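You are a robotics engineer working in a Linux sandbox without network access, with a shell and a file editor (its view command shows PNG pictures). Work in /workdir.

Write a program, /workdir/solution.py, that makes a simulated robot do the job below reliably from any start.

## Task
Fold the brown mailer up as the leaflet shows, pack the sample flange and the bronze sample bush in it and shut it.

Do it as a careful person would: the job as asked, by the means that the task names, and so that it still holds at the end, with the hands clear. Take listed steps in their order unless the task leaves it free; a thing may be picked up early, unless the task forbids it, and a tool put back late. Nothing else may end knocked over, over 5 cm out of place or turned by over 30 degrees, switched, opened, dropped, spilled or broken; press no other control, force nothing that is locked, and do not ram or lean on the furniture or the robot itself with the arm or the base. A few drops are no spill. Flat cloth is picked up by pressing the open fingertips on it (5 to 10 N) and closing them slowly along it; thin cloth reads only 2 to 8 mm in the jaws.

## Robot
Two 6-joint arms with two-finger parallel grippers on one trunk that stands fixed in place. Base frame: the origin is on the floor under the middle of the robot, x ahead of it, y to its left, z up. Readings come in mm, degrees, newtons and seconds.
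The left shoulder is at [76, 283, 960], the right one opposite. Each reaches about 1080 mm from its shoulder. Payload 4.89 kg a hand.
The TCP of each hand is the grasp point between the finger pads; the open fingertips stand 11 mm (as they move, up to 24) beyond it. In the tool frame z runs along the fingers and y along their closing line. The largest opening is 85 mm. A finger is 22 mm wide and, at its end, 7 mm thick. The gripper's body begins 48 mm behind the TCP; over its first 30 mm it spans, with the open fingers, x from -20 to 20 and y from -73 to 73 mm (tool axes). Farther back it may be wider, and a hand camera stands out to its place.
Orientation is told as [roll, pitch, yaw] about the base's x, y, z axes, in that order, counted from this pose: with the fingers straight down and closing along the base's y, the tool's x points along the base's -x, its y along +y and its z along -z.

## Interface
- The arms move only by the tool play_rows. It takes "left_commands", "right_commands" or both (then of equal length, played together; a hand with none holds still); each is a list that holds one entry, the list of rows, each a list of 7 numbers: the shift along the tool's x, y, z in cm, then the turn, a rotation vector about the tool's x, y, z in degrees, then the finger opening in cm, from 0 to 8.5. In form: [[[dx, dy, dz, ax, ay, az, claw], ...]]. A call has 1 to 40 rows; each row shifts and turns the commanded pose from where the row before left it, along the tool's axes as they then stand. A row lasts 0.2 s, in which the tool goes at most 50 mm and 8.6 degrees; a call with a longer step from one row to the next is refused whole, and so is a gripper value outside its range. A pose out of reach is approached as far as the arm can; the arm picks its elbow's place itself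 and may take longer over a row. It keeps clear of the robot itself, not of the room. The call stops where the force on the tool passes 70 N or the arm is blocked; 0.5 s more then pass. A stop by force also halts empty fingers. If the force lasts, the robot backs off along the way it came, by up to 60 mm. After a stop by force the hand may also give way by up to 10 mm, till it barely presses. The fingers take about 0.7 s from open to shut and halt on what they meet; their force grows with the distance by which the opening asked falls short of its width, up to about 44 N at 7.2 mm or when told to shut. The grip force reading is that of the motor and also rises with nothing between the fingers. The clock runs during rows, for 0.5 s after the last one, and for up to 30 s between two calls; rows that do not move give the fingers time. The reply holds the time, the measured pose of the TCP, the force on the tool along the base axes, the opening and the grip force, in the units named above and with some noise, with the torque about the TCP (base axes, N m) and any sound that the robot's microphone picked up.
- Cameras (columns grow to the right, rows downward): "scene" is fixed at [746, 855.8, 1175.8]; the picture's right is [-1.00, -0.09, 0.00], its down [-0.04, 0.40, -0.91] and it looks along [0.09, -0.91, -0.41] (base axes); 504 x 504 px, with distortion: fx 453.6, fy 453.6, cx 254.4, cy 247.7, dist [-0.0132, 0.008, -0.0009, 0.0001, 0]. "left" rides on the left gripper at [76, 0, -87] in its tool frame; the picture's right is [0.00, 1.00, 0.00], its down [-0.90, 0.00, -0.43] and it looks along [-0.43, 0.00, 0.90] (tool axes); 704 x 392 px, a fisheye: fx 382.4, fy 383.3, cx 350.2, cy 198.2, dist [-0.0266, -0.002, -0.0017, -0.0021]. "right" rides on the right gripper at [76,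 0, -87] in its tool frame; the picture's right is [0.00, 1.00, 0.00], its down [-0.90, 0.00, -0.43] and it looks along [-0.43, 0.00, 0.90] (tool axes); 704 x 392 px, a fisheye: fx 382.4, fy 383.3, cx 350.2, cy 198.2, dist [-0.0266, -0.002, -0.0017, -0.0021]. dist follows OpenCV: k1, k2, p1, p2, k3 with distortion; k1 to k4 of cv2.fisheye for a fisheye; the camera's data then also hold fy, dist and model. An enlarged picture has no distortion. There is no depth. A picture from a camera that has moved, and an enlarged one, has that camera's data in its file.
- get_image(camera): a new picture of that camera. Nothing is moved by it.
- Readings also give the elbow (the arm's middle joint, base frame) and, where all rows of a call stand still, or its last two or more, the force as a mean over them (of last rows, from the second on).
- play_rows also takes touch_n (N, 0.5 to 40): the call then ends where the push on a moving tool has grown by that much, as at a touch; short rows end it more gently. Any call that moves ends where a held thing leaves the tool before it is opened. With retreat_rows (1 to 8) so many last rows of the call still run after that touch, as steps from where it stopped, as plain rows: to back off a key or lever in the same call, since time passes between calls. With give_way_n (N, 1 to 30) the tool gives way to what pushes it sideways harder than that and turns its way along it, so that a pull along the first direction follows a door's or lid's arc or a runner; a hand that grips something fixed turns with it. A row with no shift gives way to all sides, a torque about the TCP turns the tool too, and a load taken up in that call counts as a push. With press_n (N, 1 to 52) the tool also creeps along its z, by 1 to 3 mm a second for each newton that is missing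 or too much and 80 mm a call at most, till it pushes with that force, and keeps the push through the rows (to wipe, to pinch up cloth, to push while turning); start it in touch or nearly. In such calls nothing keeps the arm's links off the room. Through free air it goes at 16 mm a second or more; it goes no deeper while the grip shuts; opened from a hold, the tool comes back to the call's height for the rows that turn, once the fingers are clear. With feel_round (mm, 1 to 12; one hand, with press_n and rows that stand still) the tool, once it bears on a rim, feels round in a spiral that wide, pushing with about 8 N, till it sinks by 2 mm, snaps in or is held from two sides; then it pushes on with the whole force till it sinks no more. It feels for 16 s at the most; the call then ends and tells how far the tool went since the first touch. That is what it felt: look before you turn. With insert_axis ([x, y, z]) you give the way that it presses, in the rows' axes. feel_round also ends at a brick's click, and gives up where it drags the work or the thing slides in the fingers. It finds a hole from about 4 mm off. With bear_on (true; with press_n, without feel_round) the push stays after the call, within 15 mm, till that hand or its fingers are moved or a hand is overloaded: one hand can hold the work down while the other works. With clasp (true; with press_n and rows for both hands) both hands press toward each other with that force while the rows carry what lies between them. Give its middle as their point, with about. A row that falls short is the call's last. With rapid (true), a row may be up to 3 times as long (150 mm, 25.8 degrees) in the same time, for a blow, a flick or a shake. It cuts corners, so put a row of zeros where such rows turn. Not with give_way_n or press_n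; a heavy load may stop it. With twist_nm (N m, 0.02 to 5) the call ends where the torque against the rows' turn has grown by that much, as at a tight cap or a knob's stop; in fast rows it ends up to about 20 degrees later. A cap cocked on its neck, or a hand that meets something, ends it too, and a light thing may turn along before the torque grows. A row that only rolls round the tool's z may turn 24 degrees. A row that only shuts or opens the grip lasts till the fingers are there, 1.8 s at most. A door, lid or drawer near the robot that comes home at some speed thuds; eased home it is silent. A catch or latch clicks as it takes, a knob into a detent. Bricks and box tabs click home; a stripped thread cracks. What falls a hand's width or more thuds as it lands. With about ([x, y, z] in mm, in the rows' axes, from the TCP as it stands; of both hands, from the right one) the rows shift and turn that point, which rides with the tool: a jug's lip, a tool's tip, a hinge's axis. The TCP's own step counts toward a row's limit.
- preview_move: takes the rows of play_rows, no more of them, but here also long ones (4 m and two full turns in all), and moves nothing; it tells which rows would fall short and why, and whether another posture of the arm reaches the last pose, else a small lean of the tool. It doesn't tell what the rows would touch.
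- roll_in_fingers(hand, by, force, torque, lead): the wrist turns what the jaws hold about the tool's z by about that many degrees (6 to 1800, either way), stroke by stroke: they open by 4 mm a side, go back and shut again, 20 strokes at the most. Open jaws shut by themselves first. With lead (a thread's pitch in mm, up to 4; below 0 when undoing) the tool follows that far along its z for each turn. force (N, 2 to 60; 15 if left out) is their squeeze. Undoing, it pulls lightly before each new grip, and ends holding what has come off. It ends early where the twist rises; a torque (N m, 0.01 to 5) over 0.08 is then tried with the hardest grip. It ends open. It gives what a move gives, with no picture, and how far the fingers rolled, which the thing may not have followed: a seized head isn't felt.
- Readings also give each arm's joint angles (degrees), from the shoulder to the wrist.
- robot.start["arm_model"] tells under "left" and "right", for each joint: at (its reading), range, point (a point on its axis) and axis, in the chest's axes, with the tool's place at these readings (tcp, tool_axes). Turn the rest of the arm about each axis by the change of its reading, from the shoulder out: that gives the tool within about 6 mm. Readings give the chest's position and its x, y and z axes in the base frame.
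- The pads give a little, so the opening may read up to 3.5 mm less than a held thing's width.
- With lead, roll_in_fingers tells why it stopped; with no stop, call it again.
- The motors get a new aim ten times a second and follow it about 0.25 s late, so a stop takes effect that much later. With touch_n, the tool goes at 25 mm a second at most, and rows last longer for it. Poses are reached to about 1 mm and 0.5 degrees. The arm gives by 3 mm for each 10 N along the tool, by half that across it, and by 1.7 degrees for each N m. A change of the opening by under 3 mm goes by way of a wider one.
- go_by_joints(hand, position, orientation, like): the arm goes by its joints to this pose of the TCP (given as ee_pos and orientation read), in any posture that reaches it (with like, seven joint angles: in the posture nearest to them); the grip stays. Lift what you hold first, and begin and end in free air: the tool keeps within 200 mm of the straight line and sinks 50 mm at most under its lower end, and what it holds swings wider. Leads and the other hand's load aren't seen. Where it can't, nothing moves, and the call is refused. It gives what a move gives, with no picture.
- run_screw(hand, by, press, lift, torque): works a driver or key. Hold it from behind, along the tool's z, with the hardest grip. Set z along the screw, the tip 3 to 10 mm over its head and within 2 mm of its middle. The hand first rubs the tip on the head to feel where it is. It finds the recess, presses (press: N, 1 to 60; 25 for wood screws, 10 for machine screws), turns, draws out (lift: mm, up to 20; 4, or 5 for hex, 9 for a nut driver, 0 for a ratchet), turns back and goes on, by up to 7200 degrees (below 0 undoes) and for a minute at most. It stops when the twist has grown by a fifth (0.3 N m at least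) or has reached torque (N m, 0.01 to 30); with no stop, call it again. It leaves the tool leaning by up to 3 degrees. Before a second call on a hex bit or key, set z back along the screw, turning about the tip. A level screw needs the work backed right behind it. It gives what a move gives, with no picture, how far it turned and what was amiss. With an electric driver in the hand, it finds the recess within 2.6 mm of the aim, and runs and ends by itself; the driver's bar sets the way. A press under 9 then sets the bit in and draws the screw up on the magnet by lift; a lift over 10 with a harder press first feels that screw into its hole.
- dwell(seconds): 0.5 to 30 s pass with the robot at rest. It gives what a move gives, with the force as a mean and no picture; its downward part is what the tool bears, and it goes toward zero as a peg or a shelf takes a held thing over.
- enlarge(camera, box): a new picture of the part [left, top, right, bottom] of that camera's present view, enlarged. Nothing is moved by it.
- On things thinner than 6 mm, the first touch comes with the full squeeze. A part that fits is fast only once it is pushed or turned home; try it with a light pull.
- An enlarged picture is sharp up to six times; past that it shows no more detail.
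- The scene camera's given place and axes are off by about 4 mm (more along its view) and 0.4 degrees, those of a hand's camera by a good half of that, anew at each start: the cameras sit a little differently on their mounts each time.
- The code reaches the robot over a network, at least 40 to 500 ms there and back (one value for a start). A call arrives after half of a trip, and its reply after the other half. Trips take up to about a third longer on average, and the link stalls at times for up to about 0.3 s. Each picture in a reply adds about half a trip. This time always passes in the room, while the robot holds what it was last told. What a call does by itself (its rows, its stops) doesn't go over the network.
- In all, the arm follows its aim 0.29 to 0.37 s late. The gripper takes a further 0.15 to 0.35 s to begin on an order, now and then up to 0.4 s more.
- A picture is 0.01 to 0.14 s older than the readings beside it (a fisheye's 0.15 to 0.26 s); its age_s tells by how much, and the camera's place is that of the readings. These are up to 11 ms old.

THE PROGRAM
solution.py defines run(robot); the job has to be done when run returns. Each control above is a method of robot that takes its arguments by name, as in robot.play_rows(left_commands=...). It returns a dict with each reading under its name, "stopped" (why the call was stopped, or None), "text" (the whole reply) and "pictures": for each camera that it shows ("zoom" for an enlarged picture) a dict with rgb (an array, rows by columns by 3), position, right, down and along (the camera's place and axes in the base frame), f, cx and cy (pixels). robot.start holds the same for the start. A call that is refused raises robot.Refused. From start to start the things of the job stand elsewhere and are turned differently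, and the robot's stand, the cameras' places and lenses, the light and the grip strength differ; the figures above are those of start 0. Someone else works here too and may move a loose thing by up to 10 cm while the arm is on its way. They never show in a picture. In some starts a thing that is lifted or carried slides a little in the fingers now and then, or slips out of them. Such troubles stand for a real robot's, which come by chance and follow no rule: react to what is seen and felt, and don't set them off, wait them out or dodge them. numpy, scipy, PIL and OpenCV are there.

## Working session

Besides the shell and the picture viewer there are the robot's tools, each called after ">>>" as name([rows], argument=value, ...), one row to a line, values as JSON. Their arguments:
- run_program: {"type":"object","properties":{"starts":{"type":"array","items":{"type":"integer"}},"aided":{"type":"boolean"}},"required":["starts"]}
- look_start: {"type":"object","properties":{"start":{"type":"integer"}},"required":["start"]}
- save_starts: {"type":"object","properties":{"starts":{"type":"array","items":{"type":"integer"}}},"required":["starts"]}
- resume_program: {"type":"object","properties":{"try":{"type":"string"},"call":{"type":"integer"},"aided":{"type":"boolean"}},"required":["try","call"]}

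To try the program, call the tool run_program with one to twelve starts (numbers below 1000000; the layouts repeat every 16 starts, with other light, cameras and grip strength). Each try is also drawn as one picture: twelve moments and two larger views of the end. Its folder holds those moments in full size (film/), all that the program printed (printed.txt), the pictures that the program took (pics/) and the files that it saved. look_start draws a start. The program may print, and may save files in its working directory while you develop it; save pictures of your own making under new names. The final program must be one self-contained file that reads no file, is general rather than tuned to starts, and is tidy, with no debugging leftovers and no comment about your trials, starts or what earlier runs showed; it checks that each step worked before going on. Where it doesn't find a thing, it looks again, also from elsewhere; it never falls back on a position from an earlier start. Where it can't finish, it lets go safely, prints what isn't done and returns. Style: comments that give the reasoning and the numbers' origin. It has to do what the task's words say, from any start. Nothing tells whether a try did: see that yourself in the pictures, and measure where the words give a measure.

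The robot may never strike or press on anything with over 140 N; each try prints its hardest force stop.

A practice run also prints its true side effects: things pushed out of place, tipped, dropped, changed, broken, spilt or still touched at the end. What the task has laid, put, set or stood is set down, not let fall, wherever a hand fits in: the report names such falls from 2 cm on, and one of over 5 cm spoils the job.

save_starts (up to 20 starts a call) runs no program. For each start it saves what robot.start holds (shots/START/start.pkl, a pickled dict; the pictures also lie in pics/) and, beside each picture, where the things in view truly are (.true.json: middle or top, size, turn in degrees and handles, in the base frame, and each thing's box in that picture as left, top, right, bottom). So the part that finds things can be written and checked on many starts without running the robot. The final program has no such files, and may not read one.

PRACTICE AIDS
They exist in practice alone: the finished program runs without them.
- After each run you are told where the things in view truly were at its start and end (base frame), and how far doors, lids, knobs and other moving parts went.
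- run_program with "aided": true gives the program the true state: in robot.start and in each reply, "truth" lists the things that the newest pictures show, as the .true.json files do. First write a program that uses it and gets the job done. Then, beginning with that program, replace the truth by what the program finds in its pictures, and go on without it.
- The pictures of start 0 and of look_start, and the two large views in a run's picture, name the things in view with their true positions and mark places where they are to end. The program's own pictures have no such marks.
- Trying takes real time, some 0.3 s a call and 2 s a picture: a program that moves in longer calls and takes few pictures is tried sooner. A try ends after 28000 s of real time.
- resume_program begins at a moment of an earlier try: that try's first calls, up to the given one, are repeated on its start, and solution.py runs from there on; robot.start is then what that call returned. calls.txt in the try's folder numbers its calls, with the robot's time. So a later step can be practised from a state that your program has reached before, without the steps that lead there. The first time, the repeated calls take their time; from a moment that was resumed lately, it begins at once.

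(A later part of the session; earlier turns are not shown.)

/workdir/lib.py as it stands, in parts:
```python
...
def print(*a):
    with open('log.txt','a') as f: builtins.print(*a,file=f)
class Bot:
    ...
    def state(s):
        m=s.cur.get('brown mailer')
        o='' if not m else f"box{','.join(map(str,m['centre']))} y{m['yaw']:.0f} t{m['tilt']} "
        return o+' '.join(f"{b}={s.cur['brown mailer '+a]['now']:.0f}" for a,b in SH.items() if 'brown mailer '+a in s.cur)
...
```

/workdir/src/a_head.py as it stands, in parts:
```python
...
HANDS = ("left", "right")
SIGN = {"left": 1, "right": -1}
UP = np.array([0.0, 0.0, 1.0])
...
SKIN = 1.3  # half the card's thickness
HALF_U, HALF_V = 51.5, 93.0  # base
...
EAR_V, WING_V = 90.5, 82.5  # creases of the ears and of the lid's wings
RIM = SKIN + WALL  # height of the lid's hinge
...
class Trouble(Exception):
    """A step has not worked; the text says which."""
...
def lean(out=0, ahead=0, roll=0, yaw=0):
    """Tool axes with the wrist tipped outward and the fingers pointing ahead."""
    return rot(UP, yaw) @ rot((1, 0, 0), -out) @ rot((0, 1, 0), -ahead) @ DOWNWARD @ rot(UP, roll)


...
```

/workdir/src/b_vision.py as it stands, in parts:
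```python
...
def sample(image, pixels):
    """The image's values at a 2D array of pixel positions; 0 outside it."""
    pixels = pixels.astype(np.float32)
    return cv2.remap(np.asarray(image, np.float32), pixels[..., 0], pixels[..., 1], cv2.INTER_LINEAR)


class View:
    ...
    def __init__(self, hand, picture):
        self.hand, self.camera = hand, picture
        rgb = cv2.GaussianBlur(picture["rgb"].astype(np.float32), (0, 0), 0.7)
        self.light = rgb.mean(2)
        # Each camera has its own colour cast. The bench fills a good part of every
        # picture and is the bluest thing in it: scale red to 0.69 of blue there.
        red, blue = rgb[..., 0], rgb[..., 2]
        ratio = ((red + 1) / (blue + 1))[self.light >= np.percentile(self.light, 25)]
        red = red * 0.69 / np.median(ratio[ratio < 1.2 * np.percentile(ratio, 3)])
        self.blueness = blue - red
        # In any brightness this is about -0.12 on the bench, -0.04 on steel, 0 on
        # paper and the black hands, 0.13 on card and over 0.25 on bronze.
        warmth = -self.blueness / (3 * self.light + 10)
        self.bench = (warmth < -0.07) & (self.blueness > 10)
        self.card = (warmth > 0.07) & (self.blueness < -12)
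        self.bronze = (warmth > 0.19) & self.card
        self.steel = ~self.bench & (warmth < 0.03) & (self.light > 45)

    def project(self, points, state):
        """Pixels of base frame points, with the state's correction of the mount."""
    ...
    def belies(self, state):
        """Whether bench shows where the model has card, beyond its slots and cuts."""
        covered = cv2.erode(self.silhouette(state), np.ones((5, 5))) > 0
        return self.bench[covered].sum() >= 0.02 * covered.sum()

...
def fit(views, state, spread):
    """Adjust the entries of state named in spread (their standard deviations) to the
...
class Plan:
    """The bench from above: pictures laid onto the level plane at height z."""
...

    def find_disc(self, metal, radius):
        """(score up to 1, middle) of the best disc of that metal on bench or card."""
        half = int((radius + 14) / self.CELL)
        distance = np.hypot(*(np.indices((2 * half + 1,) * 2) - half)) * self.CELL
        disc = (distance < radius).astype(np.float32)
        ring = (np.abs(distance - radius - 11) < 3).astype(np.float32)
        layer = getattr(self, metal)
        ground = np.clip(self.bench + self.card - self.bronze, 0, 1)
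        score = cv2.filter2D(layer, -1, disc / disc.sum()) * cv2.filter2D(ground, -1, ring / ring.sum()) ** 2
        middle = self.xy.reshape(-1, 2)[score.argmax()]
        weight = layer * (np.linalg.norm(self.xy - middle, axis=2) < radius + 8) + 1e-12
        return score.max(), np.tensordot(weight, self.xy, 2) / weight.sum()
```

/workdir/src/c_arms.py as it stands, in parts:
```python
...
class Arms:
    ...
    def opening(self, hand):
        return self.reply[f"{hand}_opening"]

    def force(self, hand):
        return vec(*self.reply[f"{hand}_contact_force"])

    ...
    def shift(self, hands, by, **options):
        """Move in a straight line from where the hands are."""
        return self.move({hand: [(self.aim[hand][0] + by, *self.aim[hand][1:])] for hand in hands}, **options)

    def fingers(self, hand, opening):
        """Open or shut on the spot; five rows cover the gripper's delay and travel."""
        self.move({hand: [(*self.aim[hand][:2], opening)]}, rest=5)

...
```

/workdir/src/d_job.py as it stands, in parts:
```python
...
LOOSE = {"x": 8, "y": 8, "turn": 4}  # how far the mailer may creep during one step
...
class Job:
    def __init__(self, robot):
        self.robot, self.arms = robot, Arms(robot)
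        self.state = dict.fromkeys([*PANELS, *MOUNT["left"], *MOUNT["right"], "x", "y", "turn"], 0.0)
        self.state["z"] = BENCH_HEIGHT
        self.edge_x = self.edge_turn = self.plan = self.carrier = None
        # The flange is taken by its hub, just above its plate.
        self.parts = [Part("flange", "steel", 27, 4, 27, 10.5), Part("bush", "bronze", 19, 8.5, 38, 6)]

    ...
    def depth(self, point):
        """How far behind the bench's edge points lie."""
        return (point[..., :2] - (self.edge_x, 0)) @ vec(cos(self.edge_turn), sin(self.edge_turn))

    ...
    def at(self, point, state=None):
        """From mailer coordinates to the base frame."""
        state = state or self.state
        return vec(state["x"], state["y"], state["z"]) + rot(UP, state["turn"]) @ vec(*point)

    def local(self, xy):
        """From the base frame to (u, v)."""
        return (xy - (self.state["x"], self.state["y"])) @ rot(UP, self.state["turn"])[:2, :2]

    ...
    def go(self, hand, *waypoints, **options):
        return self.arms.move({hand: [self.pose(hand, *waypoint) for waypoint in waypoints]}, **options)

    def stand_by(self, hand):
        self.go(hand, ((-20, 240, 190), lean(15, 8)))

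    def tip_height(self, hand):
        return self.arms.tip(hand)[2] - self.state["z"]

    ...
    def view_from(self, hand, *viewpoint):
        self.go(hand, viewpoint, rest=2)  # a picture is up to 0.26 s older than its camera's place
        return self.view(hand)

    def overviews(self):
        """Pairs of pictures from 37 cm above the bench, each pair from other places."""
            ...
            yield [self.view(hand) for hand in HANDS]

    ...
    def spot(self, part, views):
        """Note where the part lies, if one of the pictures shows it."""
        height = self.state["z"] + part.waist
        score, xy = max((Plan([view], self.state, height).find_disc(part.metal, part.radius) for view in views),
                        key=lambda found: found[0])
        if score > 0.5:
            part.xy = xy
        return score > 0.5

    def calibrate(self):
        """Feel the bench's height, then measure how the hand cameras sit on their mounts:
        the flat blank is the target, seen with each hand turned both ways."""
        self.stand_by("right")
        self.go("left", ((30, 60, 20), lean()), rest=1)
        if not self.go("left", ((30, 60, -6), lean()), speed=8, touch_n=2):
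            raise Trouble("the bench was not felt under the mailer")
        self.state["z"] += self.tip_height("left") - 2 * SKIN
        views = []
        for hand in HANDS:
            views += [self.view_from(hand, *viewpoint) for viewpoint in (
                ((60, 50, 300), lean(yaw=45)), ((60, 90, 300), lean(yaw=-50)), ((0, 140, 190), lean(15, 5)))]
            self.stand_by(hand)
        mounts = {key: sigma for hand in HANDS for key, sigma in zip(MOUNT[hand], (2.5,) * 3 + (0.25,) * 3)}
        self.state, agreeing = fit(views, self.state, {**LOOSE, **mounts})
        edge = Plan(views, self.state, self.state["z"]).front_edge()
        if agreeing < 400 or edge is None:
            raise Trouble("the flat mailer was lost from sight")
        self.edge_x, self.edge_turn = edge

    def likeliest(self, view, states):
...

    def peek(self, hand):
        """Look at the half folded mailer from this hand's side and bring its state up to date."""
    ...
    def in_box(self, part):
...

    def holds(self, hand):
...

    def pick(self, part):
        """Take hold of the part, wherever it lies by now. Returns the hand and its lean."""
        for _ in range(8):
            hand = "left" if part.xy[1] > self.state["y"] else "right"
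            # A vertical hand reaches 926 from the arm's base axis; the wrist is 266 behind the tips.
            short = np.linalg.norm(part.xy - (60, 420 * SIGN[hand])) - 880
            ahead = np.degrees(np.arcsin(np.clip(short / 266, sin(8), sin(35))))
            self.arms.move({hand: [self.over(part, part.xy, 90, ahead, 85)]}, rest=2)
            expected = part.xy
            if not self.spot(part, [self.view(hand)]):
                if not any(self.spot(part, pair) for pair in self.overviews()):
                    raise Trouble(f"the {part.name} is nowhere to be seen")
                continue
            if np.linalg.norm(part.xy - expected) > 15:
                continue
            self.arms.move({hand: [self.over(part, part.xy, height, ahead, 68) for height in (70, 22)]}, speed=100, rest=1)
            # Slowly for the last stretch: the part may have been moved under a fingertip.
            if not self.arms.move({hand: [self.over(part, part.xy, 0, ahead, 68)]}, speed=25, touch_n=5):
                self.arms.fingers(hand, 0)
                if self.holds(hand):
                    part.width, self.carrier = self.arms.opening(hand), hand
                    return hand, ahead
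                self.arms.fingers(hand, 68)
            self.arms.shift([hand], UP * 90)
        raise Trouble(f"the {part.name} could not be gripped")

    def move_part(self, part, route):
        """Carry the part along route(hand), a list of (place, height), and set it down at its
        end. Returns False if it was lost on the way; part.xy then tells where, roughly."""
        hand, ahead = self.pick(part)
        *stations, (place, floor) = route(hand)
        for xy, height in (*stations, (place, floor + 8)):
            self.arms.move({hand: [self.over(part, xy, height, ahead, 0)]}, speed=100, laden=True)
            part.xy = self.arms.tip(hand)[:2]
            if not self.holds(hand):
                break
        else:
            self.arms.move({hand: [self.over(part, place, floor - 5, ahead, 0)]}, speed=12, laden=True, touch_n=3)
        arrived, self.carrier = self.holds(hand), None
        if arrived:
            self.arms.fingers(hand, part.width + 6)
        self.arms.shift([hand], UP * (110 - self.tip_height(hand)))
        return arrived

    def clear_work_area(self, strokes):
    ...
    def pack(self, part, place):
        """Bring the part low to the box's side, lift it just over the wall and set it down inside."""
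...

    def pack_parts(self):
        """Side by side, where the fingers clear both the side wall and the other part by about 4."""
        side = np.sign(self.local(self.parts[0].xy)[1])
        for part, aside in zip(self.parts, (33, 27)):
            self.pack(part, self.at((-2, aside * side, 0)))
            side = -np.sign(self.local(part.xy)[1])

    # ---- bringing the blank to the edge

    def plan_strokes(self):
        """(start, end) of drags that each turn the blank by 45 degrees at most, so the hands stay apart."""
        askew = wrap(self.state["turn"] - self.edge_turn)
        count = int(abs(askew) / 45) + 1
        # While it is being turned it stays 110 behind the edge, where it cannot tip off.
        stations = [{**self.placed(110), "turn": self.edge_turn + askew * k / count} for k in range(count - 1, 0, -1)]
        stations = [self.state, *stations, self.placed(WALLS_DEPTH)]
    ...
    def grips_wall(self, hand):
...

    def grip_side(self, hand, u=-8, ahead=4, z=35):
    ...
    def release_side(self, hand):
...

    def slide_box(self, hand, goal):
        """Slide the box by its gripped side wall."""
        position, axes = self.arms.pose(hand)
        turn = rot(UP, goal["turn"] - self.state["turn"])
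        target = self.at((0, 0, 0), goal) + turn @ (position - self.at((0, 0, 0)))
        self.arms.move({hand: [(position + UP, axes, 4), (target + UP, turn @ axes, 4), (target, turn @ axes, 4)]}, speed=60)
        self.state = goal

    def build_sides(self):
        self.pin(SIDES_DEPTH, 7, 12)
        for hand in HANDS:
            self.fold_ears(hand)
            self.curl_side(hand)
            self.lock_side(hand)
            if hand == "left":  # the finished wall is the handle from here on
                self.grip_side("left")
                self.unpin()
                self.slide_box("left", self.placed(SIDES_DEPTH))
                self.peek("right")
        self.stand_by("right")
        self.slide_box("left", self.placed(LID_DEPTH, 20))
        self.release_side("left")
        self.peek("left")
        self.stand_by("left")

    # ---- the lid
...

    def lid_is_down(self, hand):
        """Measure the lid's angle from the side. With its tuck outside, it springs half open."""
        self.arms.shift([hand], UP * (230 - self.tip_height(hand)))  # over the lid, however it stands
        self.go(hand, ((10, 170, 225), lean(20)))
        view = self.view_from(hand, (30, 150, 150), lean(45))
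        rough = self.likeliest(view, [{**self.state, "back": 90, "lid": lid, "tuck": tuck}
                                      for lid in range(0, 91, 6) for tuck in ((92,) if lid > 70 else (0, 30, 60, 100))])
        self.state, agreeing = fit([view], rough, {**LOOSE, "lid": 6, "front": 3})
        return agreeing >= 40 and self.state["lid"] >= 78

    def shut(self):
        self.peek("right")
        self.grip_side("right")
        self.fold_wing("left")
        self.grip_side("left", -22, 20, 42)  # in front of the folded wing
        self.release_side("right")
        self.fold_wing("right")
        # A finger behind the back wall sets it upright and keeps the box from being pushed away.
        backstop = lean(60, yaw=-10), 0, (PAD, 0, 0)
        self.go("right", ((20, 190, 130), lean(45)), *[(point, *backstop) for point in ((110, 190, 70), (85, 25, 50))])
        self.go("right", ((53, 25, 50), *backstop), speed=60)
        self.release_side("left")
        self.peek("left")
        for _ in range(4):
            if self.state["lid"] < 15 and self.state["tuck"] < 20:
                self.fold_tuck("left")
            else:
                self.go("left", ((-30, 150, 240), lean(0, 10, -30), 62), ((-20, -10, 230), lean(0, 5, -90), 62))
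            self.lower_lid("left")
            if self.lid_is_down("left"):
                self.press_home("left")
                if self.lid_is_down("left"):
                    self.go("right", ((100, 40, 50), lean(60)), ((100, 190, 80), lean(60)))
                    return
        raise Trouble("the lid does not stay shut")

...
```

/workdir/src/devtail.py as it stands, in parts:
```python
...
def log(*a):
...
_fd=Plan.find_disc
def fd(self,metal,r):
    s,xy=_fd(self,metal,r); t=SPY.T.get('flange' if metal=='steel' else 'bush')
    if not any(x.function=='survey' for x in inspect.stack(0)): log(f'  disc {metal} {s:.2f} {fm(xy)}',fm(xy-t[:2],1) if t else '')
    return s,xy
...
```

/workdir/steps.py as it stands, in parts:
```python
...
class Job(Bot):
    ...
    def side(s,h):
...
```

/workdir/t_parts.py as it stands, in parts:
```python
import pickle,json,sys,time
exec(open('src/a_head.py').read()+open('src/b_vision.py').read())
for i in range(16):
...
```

View /workdir/v/a.png

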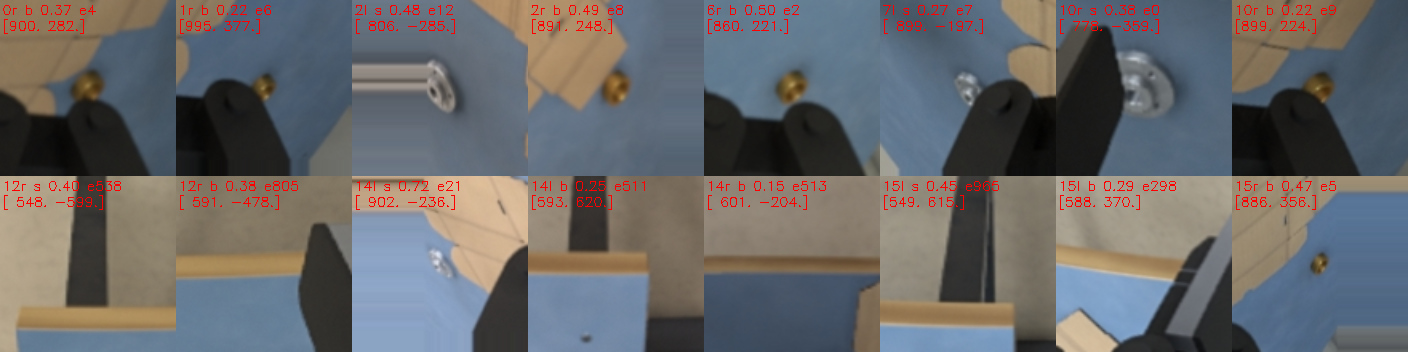

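```bash
cd /workdir; python3 - <<'E'
def rep(a,b):
    global s
    assert s.count(a)==1,a
    s=s.replace(a,b)
s=open('src/b_vision.py').read()
rep("(warmth < 0.03)","(warmth < 0.06)")
rep('''        # In any brightness this is about -0.12 on the bench, -0.04 on steel, 0 on
        # paper and the black hands, 0.13 on card and over 0.25 on bronze.''','''        # In any brightness this is about -0.12 on the bench, 0 on paper and the black hands, 0.13
        # on card and over 0.25 on bronze. Steel takes on a third of the tint of what is round it.''')
rep("def find_disc(self, metal, radius):","def find_disc(self, metal, radius, on_bench):")
rep("layer = getattr(self, metal)\n","layer = getattr(self, metal) * on_bench  # the bench's wooden front looks like bronze\n")
open('src/b_vision.py','w').write(s)
s=open('src/devtail.py').read()
rep("def fd(self,metal,r):\n    s,xy=_fd(self,metal,r)","def fd(self,metal,r,ob):\n    s,xy=_fd(self,metal,r,ob)")
open('src/devtail.py','w').write(s)
s=open('src/d_job.py').read()
rep('''        height = self.state["z"] + part.waist
        score, xy = max((Plan([view], self.state, height).find_disc(part.metal, part.radius) for view in views),
                        key=lambda found: found[0])
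        if score > 0.5:
            part.xy = xy
        return score > 0.5
''','''        plans = [Plan([view], self.state, self.state["z"] + part.waist) for view in views]
        score, xy = max((plan.find_disc(part.metal, part.radius, self.depth(plan.xy) > 0) for plan in plans),
                        key=lambda found: found[0])
        if score < 0.38:  # with its bore the bush scores 0.5 to 0.75, other things under 0.25
            return False
        part.xy = xy
        return True

    def search(self, part):
        if not any(self.spot(part, pair) for pair in self.overviews()):
            raise Trouble(f"the {part.name} is nowhere to be seen")
''')
rep('''                if not any(self.spot(part, pair) for pair in self.overviews()):
                    raise Trouble(f"the {part.name} is nowhere to be seen")
                continue
''','''                self.search(part)
                continue
''')
a=s.index("    def lid_is_down"); b=s.index("    def shut(self)")
s=s[:a]+'''    def lid_is_down(self, hand):
        """Look from the side. With its tuck outside, the lid springs half open."""
        self.arms.shift([hand], UP * (230 - self.tip_height(hand)))  # over the lid, however it stands
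        self.go(hand, ((-10, 170, 225), lean(20)))
        view = self.view_from(hand, (-20, 150, 150), lean(45))
        shut = {**self.state, "back": 90, "lid": 90, "tuck": 90}
        self.state, agreeing = fit([view], shut, {**LOOSE, "front": 3})
        if agreeing < 40 or view.belies(self.state):
            raise Trouble("the box is not where it stood")
        # A lid that is open by over 9 degrees hides these points above the far wall.
        sky = np.array([[self.at((u, -WING_V * SIGN[hand], RIM + 14)) for u in range(-40, -20)]])
        if sample(view.card, view.project(sky, self.state)).mean() < 0.5:
            return True
        self.state = self.likeliest(view, [{**self.state, "lid": lid, "tuck": tuck}
                                           for lid in range(0, 81, 2) for tuck in range(-40, 111, 10)])
        return False

'''+s[b:]
rep('''        for hand in HANDS:
            if self.arms.opening(hand) > 2:
                self.arms.fingers(hand, min(85, self.arms.opening(hand) + 15))
''','''        # The hand that steadies the mailer goes last, or a springy flap would take it along.
        for hand in sorted(HANDS, key=lambda name: self.grips_wall(name) or self.arms.force(name)[2] > 15):
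            if self.arms.opening(hand) > 2:
                self.arms.fingers(hand, min(85, self.arms.opening(hand) + (8 if hand == self.carrier else 40)))
''')
open('src/d_job.py','w').write(s)
E
grep -n "def in_box" -A75 src/d_job.py | grep -n "def " 
```

```text
1:195:    def in_box(self, part):
4:198-    def holds(self, hand):
7:201-    def pick(self, part):
32:226-    def move_part(self, part, route):
50:244-    def clear_work_area(self, strokes):
68:262-    def pack(self, part, place):
71:265-        def route(hand):
```

```bash
cd /workdir; python3 - <<'E'
def rep(a,b):
    global s
    assert s.count(a)==1,a
    s=s.replace(a,b)
s=open('src/d_job.py').read()
rep('''    def in_box(self, part):
        return self.state["left side"] > 0 and (np.abs(self.local(part.xy)) < (HALF_U, HALF_V)).all()

''','')
rep('''    def pick(self, part):''','''    def make_room(self, part):
        """Slide the box away from a part that lies too near: the open hand spans 73 and the wing 135."""
        v = self.local(part.xy)[1]
        if self.state["left side"] == 0 or abs(v) > 208:
            return
        for hand in HANDS:
            self.stand_by(hand)
        hand = "right" if v > 0 else "left"
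        x, y, _ = self.at((0, v + SIGN[hand] * 230, 0))
        self.peek(hand)
        self.grip_side(hand)
        self.slide_box(hand, {**self.state, "x": x, "y": y})
        self.leave_box(hand)

    def pick(self, part):''')
rep('''        for _ in range(8):
            hand = "left" if''','''        for _ in range(8):
            self.make_room(part)
            hand = "left" if''')
a=s.index("    def pack(self"); b=s.index("    # ---- bringing the blank")
s=s[:a]+'''    def pack(self, part, v):
        """Bring the part low to the box's side, lift it just over the wall and set it down inside."""

        def route(hand):
            beside, place = self.at((-5, SIGN[hand] * 215, 0)), self.at((-2, v, 0))
            return [(part.xy, 12), (beside, 12), (self.at((-5, SIGN[hand] * 150, 0)), 76), (place, 76), (place, 2 * SKIN)]

        for _ in range(5):
            hand = self.move_part(part, route)
            if abs(self.local(part.xy)[1]) < 150:
                seen = self.spot(part, [self.view_from(hand, (-10, 20, 120), lean(), 85)])
                self.go(hand, ((-15, 190, 130), lean(0, 8)))
                self.peek(hand)
                self.stand_by(hand)
                if not seen:
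                    self.search(part)
                if (np.abs(self.local(part.xy)) < (HALF_U, HALF_V)).all():
                    return
        raise Trouble(f"the {part.name} is not in the box")

    def pack_parts(self):
        """Side by side, where the fingers clear both the side wall and the other part by about 4."""
        side = np.sign(self.local(self.parts[0].xy)[1])
        for part, aside in zip(self.parts, (33, 27)):
            self.pack(part, aside * side)
            side = -np.sign(self.local(part.xy)[1])

'''+s[b:]
rep('''        end. Returns False if it was lost on the way; part.xy then tells where, roughly."""''','''        end. Returns the hand. If the part slips out on the way, part.xy tells where, roughly."""''')
rep('''        arrived, self.carrier = self.holds(hand), None
        if arrived:
''','''        self.carrier = None
        if self.holds(hand):
''')
rep("        return arrived\n","        return hand\n")
rep('''    def slide_box(self, hand, goal):''','''    def leave_box(self, hand):
        self.release_side(hand)
        self.peek(hand)
        self.stand_by(hand)

    def slide_box(self, hand, goal):''')
rep('''        self.release_side("left")
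        self.peek("left")
        self.stand_by("left")
''','''        self.leave_box("left")
''')
open('src/d_job.py','w').write(s)
E
cat > S <<'E'
#!/usr/bin/env python3
# ./S runprefix : compact summary per start
import sys,glob,re
for d in sorted(glob.glob(f'/workdir/runs/{sys.argv[1]}*'),key=lambda d:int(d.split('start')[1])):
    L=open(d+'/log.txt').read().split('\n'); P=open(d+'/printed.txt').read().strip().split('\n')
    print('==',d.split('/')[-1],P[-1][:90] if P else '', 'TRACEBACK' if any('Traceback' in l for l in L) else '')
    errs=[[abs(float(x)) for x in l.split('ERR ')[1].split(',')] for l in L if 'ERR ' in l]
    ns=[int(re.search(r'n=(\d+)',l).group(1)) for l in L if ' fit n=' in l]
    ms=[re.search(r'meas (\S+)=(\S+) c(\S+) ?(\S*)',l).groups() for l in L if ' meas ' in l]
    F=[(sum(float(x)**2 for x in m.split(','))**.5,l.split()[1].split(':')[0]) for l in L for m in re.findall(r' F(-?[\d.]+,-?[\d.]+,-?[\d.]+)',l)]
    big={}
    for f,t in F: big[t]=max(big.get(t,0),f)
    usual=dict(drag=12,raise_back_wall=40,pin=40,lock_side=45,raise_front_wall=25,calibrate=12,straighten=15,press_home=14)
    print('  fits',len(ns),'min n',min(ns,default=0),'maxerr',[max(e[i] for e in errs) for i in range(3)] if errs else '','minc',min((m[2] for m in ms),default=''),'big',{t:round(f) for t,f in big.items() if f>usual.get(t,8)})
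    print('  ',' '.join(f'{m[0]}{m[1]}'+(f'({m[3]})' if m[3] and abs(float(m[3])-float(m[1]))>3.5 else '') for m in ms),'| tip',*[l.split()[1] for l in L if l.startswith('  tip')],'clicks',sum('click' in l for l in L),'thud',sum('thud' in l for l in L),'| discs',*[l.split()[2][1:] for l in L if l.startswith('  disc')])
    print('  ',' / '.join(' '.join(re.findall(r'\b(?:tk|lid)=\S+',l)) for l in L if 'lower_lid' in l))
E
chmod +x S; ./B
```

```text
1272 solution.py
```

>>> run_program(starts=[16,18,19,20,22,23,26,28,30,31], aided=true)

```text
start 16: the program ran to its end; ended at 636 s after 276 calls; force stops 0; side effects: none; picture: runs/031_start16/film.png
truly, at the start (base frame, mm): brown mailer middle [767.0, 139.0, 741.0], turned -97.0 degrees; sample flange middle [848.0, -255.0, 748.0], turned 97.0 degrees; brown mailer inside top [771.0, 139.0, 743.0], turned -97.0 degrees; bronze sample bush middle [903.0, 279.0, 748.0], turned 99.0 degrees; brown mailer right inner wall middle [745.0, -50.0, 741.0], turned to -0.0 degrees (shut 90.0, open 0.0); brown mailer left front ear middle [700.0, 260.0, 741.0], turned to -0.0 degrees (shut 90.0, open 0.0); brown mailer right wall top middle [748.0, -18.0, 741.0], turned to -0.0 degrees (shut 90.0, open 0.0); brown mailer right front ear middle [674.0, 37.0, 741.0], turned to -0.0 degrees (shut 90.0, open 0.0); brown mailer right outer wall middle [752.0, 16.0, 741.0], turned to -0.0 degrees (shut 90.0, open 0.0); brown mailer front wall middle [686.0, 149.0, 741.0], turned to 0.0 degrees (shut 90.0, open 0.0); brown mailer left outer wall middle [781.0, 262.0, 741.0], turned to -0.0 degrees (shut 90.0, open 0.0); brown mailer left wall top middle [785.0, 296.0, 741.0], turned to -0.0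 degrees (shut 90.0, open 0.0); brown mailer left inner wall middle [789.0, 329.0, 741.0], turned to -0.0 degrees (shut 90.0, open 0.0); brown mailer right back ear middle [834.0, 18.0, 741.0], turned to 0.0 degrees (shut 90.0, open 0.0); brown mailer left back ear middle [860.0, 242.0, 741.0], turned to 0.0 degrees (shut 90.0, open 0.0); brown mailer right lid wing middle [916.0, 17.0, 741.0], turned to 0.0 degrees (shut 90.0, open 0.0)
truly, at the end (base frame, mm): brown mailer middle [696.0, 20.0, 741.0], turned -92.0 degrees; brown mailer left wall top middle [699.0, 111.0, 803.0], turned to 89.3 degrees (shut 90.0, open 0.0); brown mailer left outer wall middle [699.0, 114.0, 772.0], turned to 89.5 degrees (shut 90.0, open 0.0); brown mailer left lid wing middle [699.0, 101.0, 779.0], turned to 93.7 degrees (shut 90.0, open 0.0); brown mailer left inner wall middle [699.0, 107.0, 773.0], turned to 90.1 degrees (shut 90.0, open 0.0); brown mailer right wall top middle [694.0, -70.0, 802.0], turned to 91.4 degrees (shut 90.0, open 0.0); brown mailer lid middle [697.0, 20.0, 801.0], turned to 90.2 degrees (shut 90.0, open 0.0); brown mailer right outer wall middle [694.0, -73.0, 772.0], turned to 89.5 degrees (shut 90.0, open 0.0); brown mailer right lid wing middle [695.0, -61.0, 779.0], turned to 90.3 degrees (shut 90.0, open 0.0); brown mailer right inner wall middle [694.0, -66.0, 773.0], turned to 87.9 degrees (shut 90.0, open 0.0); brown mailer tuck flap middle [647.0, 22.0, 773.0], turned to 89.4 degrees (shut 90.0, open 0.0); brown mailer front wall middle [644.0, 22.0, 772.0], turned to 89.1 degrees (shut 90.0, open 0.0); brown mailer back wall middle [747.0, 19.0, 772.0], turned to 91.2 degrees (shut 90.0, open 0.0)
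truly, parts that move: brown mailer right inner wall turns from 90 (shut) to 0 (open) degrees: -0 at the start, -0 to 110.3 on the way, 87.9 at the end; brown mailer left front ear turns from 90 (shut) to 0 (open) degrees: -0 at the start, -27.9 to 153.2 on the way, 89.4 at the end; brown mailer right wall top turns from 90 (shut) to 0 (open) degrees: -0 at the start, -0.2 to 98.2 on the way, 91.4 at the end; brown mailer right front ear turns from 90 (shut) to 0 (open) degrees: -0 at the start, -27.9 to 163.7 on the way, 89.4 at the end; brown mailer right outer wall turns from 90 (shut) to 0 (open) degrees: -0 at the start, -0.1 to 90.5 on the way, 89.5 at the end; brown mailer front wall turns from 90 (shut) to 0 (open) degrees: 0 at the start, -3.6 to 147.1 on the way, 89.1 at the end; brown mailer left outer wall turns from 90 (shut) to 0 (open) degrees: -0 at the start, -0 to 90.5 on the way, 89.5 at the end; brown mailer left wall top turns from 90 (shut) to 0 (open) degrees: -0 at the start, -0.2 to 98.2 on the way, 89.3 at the end
The mailer is folded, packed and shut.

start 18: the program ran to its end; ended at 742 s after 298 calls; force stops 0; side effects: none; picture: runs/031_start18/film.png
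truly, at the start (base frame, mm): brown mailer middle [777.0, 37.0, 741.0], turned -120.0 degrees; sample flange middle [803.0, -274.0, 748.0], turned 114.0 degrees; brown mailer inside top [781.0, 35.0, 743.0], turned -120.0 degrees; bronze sample bush middle [897.0, 253.0, 748.0], turned 79.0 degrees; brown mailer right inner wall middle [683.0, -128.0, 741.0], turned to -0.0 degrees (shut 90.0, open 0.0); brown mailer right wall top middle [699.0, -100.0, 741.0], turned to -0.0 degrees (shut 90.0, open 0.0); brown mailer left front ear middle [763.0, 175.0, 741.0], turned to -0.0 degrees (shut 90.0, open 0.0); brown mailer right outer wall middle [716.0, -70.0, 741.0], turned to -0.0 degrees (shut 90.0, open 0.0); brown mailer right back ear middle [791.0, -100.0, 741.0], turned to 0.0 degrees (shut 90.0, open 0.0); brown mailer front wall middle [706.0, 78.0, 741.0], turned to 0.0 degrees (shut 90.0, open 0.0); brown mailer right lid wing middle [867.0, -134.0, 741.0], turned to 0.0 degrees (shut 90.0, open 0.0); brown mailer right front ear middle [651.0, -20.0, 741.0], turned to -0.0 degrees (shut 90.0, open 0.0); brown mailer left outer wall middle [839.0, 145.0, 741.0], turned to -0.0 degrees (shut 90.0, open 0.0); brown mailer left wall top middle [855.0, 175.0, 741.0], turned to -0.0 degrees (shut 90.0, open 0.0); brown mailer left inner wall middle [872.0, 203.0, 741.0], turned to -0.0 degrees (shut 90.0, open 0.0)
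truly, at the end (base frame, mm): brown mailer left wall top middle [698.0, 70.0, 803.0], turned to 89.4 degrees (shut 90.0, open 0.0); brown mailer left outer wall middle [698.0, 73.0, 772.0], turned to 89.5 degrees (shut 90.0, open 0.0); brown mailer left lid wing middle [698.0, 61.0, 779.0], turned to 93.0 degrees (shut 90.0, open 0.0); brown mailer left inner wall middle [698.0, 66.0, 773.0], turned to 89.9 degrees (shut 90.0, open 0.0); brown mailer right wall top middle [697.0, -110.0, 803.0], turned to 89.8 degrees (shut 90.0, open 0.0); brown mailer lid middle [698.0, -20.0, 801.0], turned to 90.2 degrees (shut 90.0, open 0.0); brown mailer right outer wall middle [697.0, -114.0, 772.0], turned to 89.5 degrees (shut 90.0, open 0.0); brown mailer right lid wing middle [698.0, -102.0, 779.0], turned to 91.4 degrees (shut 90.0, open 0.0); brown mailer right inner wall middle [697.0, -107.0, 773.0], turned to 89.5 degrees (shut 90.0, open 0.0); brown mailer tuck flap middle [648.0, -20.0, 773.0], turned to 89.4 degrees (shut 90.0, open 0.0); brown mailer front wall middle [645.0, -20.0, 772.0], turned to 89.1 degrees (shut 90.0, open 0.0); brown mailer back wall middle [748.0, -20.0, 772.0], turned to 91.3 degrees (shut 90.0, open 0.0)
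truly, parts that move: brown mailer right inner wall turns from 90 (shut) to 0 (open) degrees: -0 at the start, -0 to 110.4 on the way, 89.5 at the end; brown mailer right wall top turns from 90 (shut) to 0 (open) degrees: -0 at the start, -0.2 to 99 on the way, 89.8 at the end; brown mailer left front ear turns from 90 (shut) to 0 (open) degrees: -0 at the start, -27.9 to 162 on the way, 89.4 at the end; brown mailer right outer wall turns from 90 (shut) to 0 (open) degrees: -0 at the start, -0.1 to 90.4 on the way, 89.5 at the end; brown mailer right back ear turns from 90 (shut) to 0 (open) degrees: 0 at the start, -27.8 to 152.8 on the way, 89.5 at the end; brown mailer front wall turns from 90 (shut) to 0 (open) degrees: 0 at the start, -4.8 to 147 on the way, 89.1 at the end; brown mailer right lid wing turns from 90 (shut) to 0 (open) degrees: 0 at the start, 0 to 159.3 on the way, 91.4 at the end; brown mailer right front ear turns from 90 (shut) to 0 (open) degrees: -0 at the start, -27.9 to 158.9 on the way, 89.4 at the end
The mailer is folded, packed and shut.

start 19: the program ran to its end; ended at 586 s after 244 calls; force stops 0; side effects: none; picture: runs/031_start19/film.png
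truly, at the start (base frame, mm): brown mailer middle [726.0, -34.0, 741.0], turned -76.0 degrees; sample flange middle [876.0, -310.0, 748.0], turned 70.0 degrees; brown mailer inside top [730.0, -33.0, 743.0], turned -76.0 degrees; bronze sample bush middle [712.0, 354.0, 748.0], turned -71.0 degrees; brown mailer left inner wall middle [681.0, 151.0, 741.0], turned to -0.0 degrees (shut 90.0, open 0.0); brown mailer left wall top middle [689.0, 119.0, 741.0], turned to -0.0 degrees (shut 90.0, open 0.0); brown mailer left outer wall middle [697.0, 86.0, 741.0], turned to -0.0 degrees (shut 90.0, open 0.0); brown mailer left back ear middle [778.0, 94.0, 741.0], turned to 0.0 degrees (shut 90.0, open 0.0); brown mailer left front ear middle [621.0, 56.0, 741.0], turned to -0.0 degrees (shut 90.0, open 0.0); brown mailer right front ear middle [674.0, -163.0, 741.0], turned to -0.0 degrees (shut 90.0, open 0.0); brown mailer left lid wing middle [859.0, 105.0, 741.0], turned to 0.0 degrees (shut 90.0, open 0.0); brown mailer right inner wall middle [771.0, -220.0, 741.0], turned to -0.0 degrees (shut 90.0, open 0.0); brown mailer right wall top middle [763.0, -188.0, 741.0], turned to -0.0 degrees (shut 90.0, open 0.0); brown mailer right outer wall middle [755.0, -155.0, 741.0], turned to -0.0 degrees (shut 90.0, open 0.0); brown mailer front wall middle [646.0, -54.0, 741.0], turned to 0.0 degrees (shut 90.0, open 0.0); brown mailer back wall middle [806.0, -15.0, 741.0], turned to -0.0 degrees (shut 90.0, open 0.0)
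truly, at the end (base frame, mm): brown mailer left wall top middle [700.0, 110.0, 803.0], turned to 87.6 degrees (shut 90.0, open 0.0); brown mailer left outer wall middle [700.0, 113.0, 772.0], turned to 89.5 degrees (shut 90.0, open 0.0); brown mailer left lid wing middle [700.0, 101.0, 779.0], turned to 91.2 degrees (shut 90.0, open 0.0); brown mailer left inner wall middle [700.0, 106.0, 773.0], turned to 91.7 degrees (shut 90.0, open 0.0); brown mailer right wall top middle [693.0, -70.0, 802.0], turned to 92.2 degrees (shut 90.0, open 0.0); brown mailer lid middle [696.0, 20.0, 801.0], turned to 90.5 degrees (shut 90.0, open 0.0); brown mailer right outer wall middle [693.0, -74.0, 772.0], turned to 89.6 degrees (shut 90.0, open 0.0); brown mailer right lid wing middle [694.0, -62.0, 779.0], turned to 90.0 degrees (shut 90.0, open 0.0); brown mailer right inner wall middle [693.0, -66.0, 773.0], turned to 87.1 degrees (shut 90.0, open 0.0); brown mailer tuck flap middle [647.0, 22.0, 772.0], turned to 89.1 degrees (shut 90.0, open 0.0); brown mailer front wall middle [644.0, 22.0, 772.0], turned to 89.1 degrees (shut 90.0, open 0.0); brown mailer back wall middle [747.0, 18.0, 772.0], turned to 91.2 degrees (shut 90.0, open 0.0)
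truly, parts that move: brown mailer left inner wall turns from 90 (shut) to 0 (open) degrees: -0 at the start, -0 to 110.5 on the way, 91.7 at the end; brown mailer left wall top turns from 90 (shut) to 0 (open) degrees: -0 at the start, -0.2 to 95 on the way, 87.6 at the end; brown mailer left outer wall turns from 90 (shut) to 0 (open) degrees: -0 at the start, -0 to 90.4 on the way, 89.5 at the end; brown mailer left back ear turns from 90 (shut) to 0 (open) degrees: 0 at the start, -25.1 to 157.5 on the way, 89.5 at the end; brown mailer left front ear turns from 90 (shut) to 0 (open) degrees: -0 at the start, -68.3 to 157.9 on the way, 89.4 at the end; brown mailer right front ear turns from 90 (shut) to 0 (open) degrees: -0 at the start, -68.3 to 160.1 on the way, 89.4 at the end; brown mailer left lid wing turns from 90 (shut) to 0 (open) degrees: 0 at the start, 0 to 158.6 on the way, 91.2 at the end; brown mailer right inner wall turns from 90 (shut) to 0 (open) degrees: -0 at the start, -0 to 111.3 on the way, 87.1 at the end
The mailer is folded, packed and shut.

start 20: the program ran to its end; ended at 652 s after 259 calls; force stops 0; side effects: none; picture: runs/031_start20/film.png
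truly, at the start (base frame, mm): brown mailer middle [785.0, 38.0, 741.0], turned -125.0 degrees; sample flange middle [832.0, -258.0, 748.0], turned 160.0 degrees; brown mailer inside top [788.0, 36.0, 743.0], turned -125.0 degrees; bronze sample bush middle [775.0, 347.0, 748.0], turned -89.0 degrees; brown mailer left front ear middle [783.0, 177.0, 741.0], turned to -0.0 degrees (shut 90.0, open 0.0); brown mailer right inner wall middle [675.0, -118.0, 741.0], turned to -0.0 degrees (shut 90.0, open 0.0); brown mailer front wall middle [718.0, 85.0, 741.0], turned to 0.0 degrees (shut 90.0, open 0.0); brown mailer right wall top middle [694.0, -91.0, 741.0], turned to -0.0 degrees (shut 90.0, open 0.0); brown mailer right outer wall middle [714.0, -63.0, 741.0], turned to -0.0 degrees (shut 90.0, open 0.0); brown mailer left outer wall middle [856.0, 140.0, 741.0], turned to -0.0 degrees (shut 90.0, open 0.0); brown mailer left wall top middle [875.0, 168.0, 741.0], turned to -0.0 degrees (shut 90.0, open 0.0); brown mailer left inner wall middle [894.0, 195.0, 741.0], turned to -0.0 degrees (shut 90.0, open 0.0); brown mailer right front ear middle [654.0, -7.0, 741.0], turned to -0.0 degrees (shut 90.0, open 0.0); brown mailer right back ear middle [786.0, -100.0, 741.0], turned to 0.0 degrees (shut 90.0, open 0.0); brown mailer right lid wing middle [858.0, -140.0, 741.0], turned to 0.0 degrees (shut 90.0, open 0.0); brown mailer left back ear middle [915.0, 84.0, 741.0], turned to 0.0 degrees (shut 90.0, open 0.0)
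truly, at the end (base frame, mm): brown mailer left wall top middle [699.0, 107.0, 803.0], turned to 89.0 degrees (shut 90.0, open 0.0); brown mailer left outer wall middle [700.0, 111.0, 772.0], turned to 89.5 degrees (shut 90.0, open 0.0); brown mailer left lid wing middle [700.0, 98.0, 779.0], turned to 91.8 degrees (shut 90.0, open 0.0); brown mailer left inner wall middle [699.0, 103.0, 773.0], turned to 90.3 degrees (shut 90.0, open 0.0); brown mailer right wall top middle [694.0, -73.0, 802.0], turned to 91.8 degrees (shut 90.0, open 0.0); brown mailer lid middle [697.0, 17.0, 801.0], turned to 90.0 degrees (shut 90.0, open 0.0); brown mailer right outer wall middle [694.0, -76.0, 772.0], turned to 89.6 degrees (shut 90.0, open 0.0); brown mailer right lid wing middle [695.0, -65.0, 779.0], turned to 90.4 degrees (shut 90.0, open 0.0); brown mailer right inner wall middle [694.0, -69.0, 773.0], turned to 87.5 degrees (shut 90.0, open 0.0); brown mailer tuck flap middle [648.0, 19.0, 773.0], turned to 89.7 degrees (shut 90.0, open 0.0); brown mailer front wall middle [645.0, 19.0, 772.0], turned to 89.1 degrees (shut 90.0, open 0.0); brown mailer back wall middle [748.0, 16.0, 772.0], turned to 91.2 degrees (shut 90.0, open 0.0)
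truly, parts that move: brown mailer left front ear turns from 90 (shut) to 0 (open) degrees: -0 at the start, -47.3 to 161.1 on the way, 89.4 at the end; brown mailer right inner wall turns from 90 (shut) to 0 (open) degrees: -0 at the start, -0 to 110.8 on the way, 87.5 at the end; brown mailer front wall turns from 90 (shut) to 0 (open) degrees: 0 at the start, -4.4 to 152.1 on the way, 89.1 at the end; brown mailer right wall top turns from 90 (shut) to 0 (open) degrees: -0 at the start, -0.2 to 99 on the way, 91.8 at the end; brown mailer right outer wall turns from 90 (shut) to 0 (open) degrees: -0 at the start, -0.1 to 90.4 on the way, 89.6 at the end; brown mailer left outer wall turns from 90 (shut) to 0 (open) degrees: -0 at the start, -0 to 90.5 on the way, 89.5 at the end; brown mailer left wall top turns from 90 (shut) to 0 (open) degrees: -0 at the start, -0.2 to 98.2 on the way, 89 at the end; brown mailer left inner wall turns from 90 (shut) to 0 (open) degrees: -0 at the start, -0 to 110.7 on the way, 90.3 at the end
The mailer is folded, packed and shut.

start 22: the program ran to its end; ended at 620 s after 281 calls; force stops 0; side effects: none; picture: runs/031_start22/film.png
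truly, at the start (base frame, mm): brown mailer middle [790.0, -134.0, 741.0], turned -118.0 degrees; sample flange middle [708.0, -371.0, 748.0], turned 60.0 degrees; brown mailer inside top [794.0, -136.0, 743.0], turned -118.0 degrees; bronze sample bush middle [859.0, 219.0, 748.0], turned -163.0 degrees; brown mailer right front ear middle [666.0, -196.0, 741.0], turned to -0.0 degrees (shut 90.0, open 0.0); brown mailer right inner wall middle [701.0, -303.0, 741.0], turned to -0.0 degrees (shut 90.0, open 0.0); brown mailer right wall top middle [716.0, -274.0, 741.0], turned to -0.0 degrees (shut 90.0, open 0.0); brown mailer right outer wall middle [732.0, -244.0, 741.0], turned to -0.0 degrees (shut 90.0, open 0.0); brown mailer left front ear middle [772.0, 3.0, 741.0], turned to -0.0 degrees (shut 90.0, open 0.0); brown mailer front wall middle [718.0, -96.0, 741.0], turned to 0.0 degrees (shut 90.0, open 0.0); brown mailer right back ear middle [809.0, -272.0, 741.0], turned to 0.0 degrees (shut 90.0, open 0.0); brown mailer left wall top middle [865.0, 5.0, 741.0], turned to -0.0 degrees (shut 90.0, open 0.0); brown mailer left inner wall middle [880.0, 34.0, 741.0], turned to -0.0 degrees (shut 90.0, open 0.0); brown mailer left outer wall middle [849.0, -25.0, 741.0], turned to -0.0 degrees (shut 90.0, open 0.0); brown mailer back wall middle [863.0, -173.0, 741.0], turned to -0.0 degrees (shut 90.0, open 0.0); brown mailer right lid wing middle [885.0, -303.0, 741.0], turned to 0.0 degrees (shut 90.0, open 0.0)
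truly, at the end (base frame, mm): brown mailer middle [697.0, 18.0, 741.0], turned -90.0 degrees; brown mailer left wall top middle [697.0, 108.0, 803.0], turned to 87.7 degrees (shut 90.0, open 0.0); brown mailer left outer wall middle [697.0, 111.0, 772.0], turned to 89.5 degrees (shut 90.0, open 0.0); brown mailer left lid wing middle [697.0, 99.0, 780.0], turned to 91.6 degrees (shut 90.0, open 0.0); brown mailer left inner wall middle [697.0, 104.0, 773.0], turned to 91.7 degrees (shut 90.0, open 0.0); brown mailer right wall top middle [697.0, -72.0, 802.0], turned to 92.5 degrees (shut 90.0, open 0.0); brown mailer lid middle [697.0, 18.0, 802.0], turned to 88.9 degrees (shut 90.0, open 0.0); brown mailer right outer wall middle [697.0, -76.0, 772.0], turned to 89.6 degrees (shut 90.0, open 0.0); brown mailer right lid wing middle [697.0, -64.0, 780.0], turned to 90.6 degrees (shut 90.0, open 0.0); brown mailer right inner wall middle [697.0, -68.0, 773.0], turned to 86.8 degrees (shut 90.0, open 0.0); brown mailer tuck flap middle [648.0, 18.0, 775.0], turned to 90.7 degrees (shut 90.0, open 0.0); brown mailer front wall middle [645.0, 18.0, 772.0], turned to 89.1 degrees (shut 90.0, open 0.0); brown mailer back wall middle [748.0, 18.0, 772.0], turned to 91.3 degrees (shut 90.0, open 0.0); leaflet middle [1187.0, -125.0, 873.0], turned -83.0 degrees
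truly, parts that move: brown mailer right front ear turns from 90 (shut) to 0 (open) degrees: -0 at the start, -30 to 156.9 on the way, 89.4 at the end; brown mailer right inner wall turns from 90 (shut) to 0 (open) degrees: -0 at the start, -0 to 100.7 on the way, 86.8 at the end; brown mailer right wall top turns from 90 (shut) to 0 (open) degrees: -0 at the start, -0.2 to 98.9 on the way, 92.5 at the end; brown mailer right outer wall turns from 90 (shut) to 0 (open) degrees: -0 at the start, -0.1 to 90.4 on the way, 89.6 at the end; brown mailer left front ear turns from 90 (shut) to 0 (open) degrees: -0 at the start, -30 to 159.9 on the way, 89.4 at the end; brown mailer front wall turns from 90 (shut) to 0 (open) degrees: 0 at the start, -5 to 147.6 on the way, 89.1 at the end; brown mailer right back ear turns from 90 (shut) to 0 (open) degrees: 0 at the start, -25 to 164.1 on the way, 89.5 at the end; brown mailer left wall top turns from 90 (shut) to 0 (open) degrees: -0 at the start, -0.2 to 94 on the way, 87.7 at the end
The mailer is folded, packed and shut.

start 23: the program ran to its end; ended at 688 s after 295 calls; force stops 0; side effects: none; picture: runs/031_start23/film.png
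truly, at the start (base frame, mm): brown mailer middle [742.0, 95.0, 741.0], turned -115.0 degrees; sample flange middle [904.0, -192.0, 748.0], turned -8.0 degrees; brown mailer inside top [746.0, 93.0, 743.0], turned -115.0 degrees; bronze sample bush middle [658.0, 261.0, 748.0], turned 86.0 degrees; brown mailer left front ear middle [717.0, 231.0, 741.0], turned to -0.0 degrees (shut 90.0, open 0.0); brown mailer left inner wall middle [823.0, 267.0, 741.0], turned to -0.0 degrees (shut 90.0, open 0.0); brown mailer left wall top middle [809.0, 238.0, 741.0], turned to -0.0 degrees (shut 90.0, open 0.0); brown mailer left outer wall middle [795.0, 207.0, 741.0], turned to -0.0 degrees (shut 90.0, open 0.0); brown mailer front wall middle [668.0, 130.0, 741.0], turned to 0.0 degrees (shut 90.0, open 0.0); brown mailer right inner wall middle [661.0, -78.0, 741.0], turned to -0.0 degrees (shut 90.0, open 0.0); brown mailer left back ear middle [863.0, 162.0, 741.0], turned to 0.0 degrees (shut 90.0, open 0.0); brown mailer right wall top middle [675.0, -48.0, 741.0], turned to -0.0 degrees (shut 90.0, open 0.0); brown mailer right back ear middle [767.0, -41.0, 741.0], turned to 0.0 degrees (shut 90.0, open 0.0); brown mailer right outer wall middle [689.0, -17.0, 741.0], turned to -0.0 degrees (shut 90.0, open 0.0); brown mailer right lid wing middle [845.0, -69.0, 741.0], turned to 0.0 degrees (shut 90.0, open 0.0); brown mailer right front ear middle [621.0, 27.0, 741.0], turned to -0.0 degrees (shut 90.0, open 0.0)
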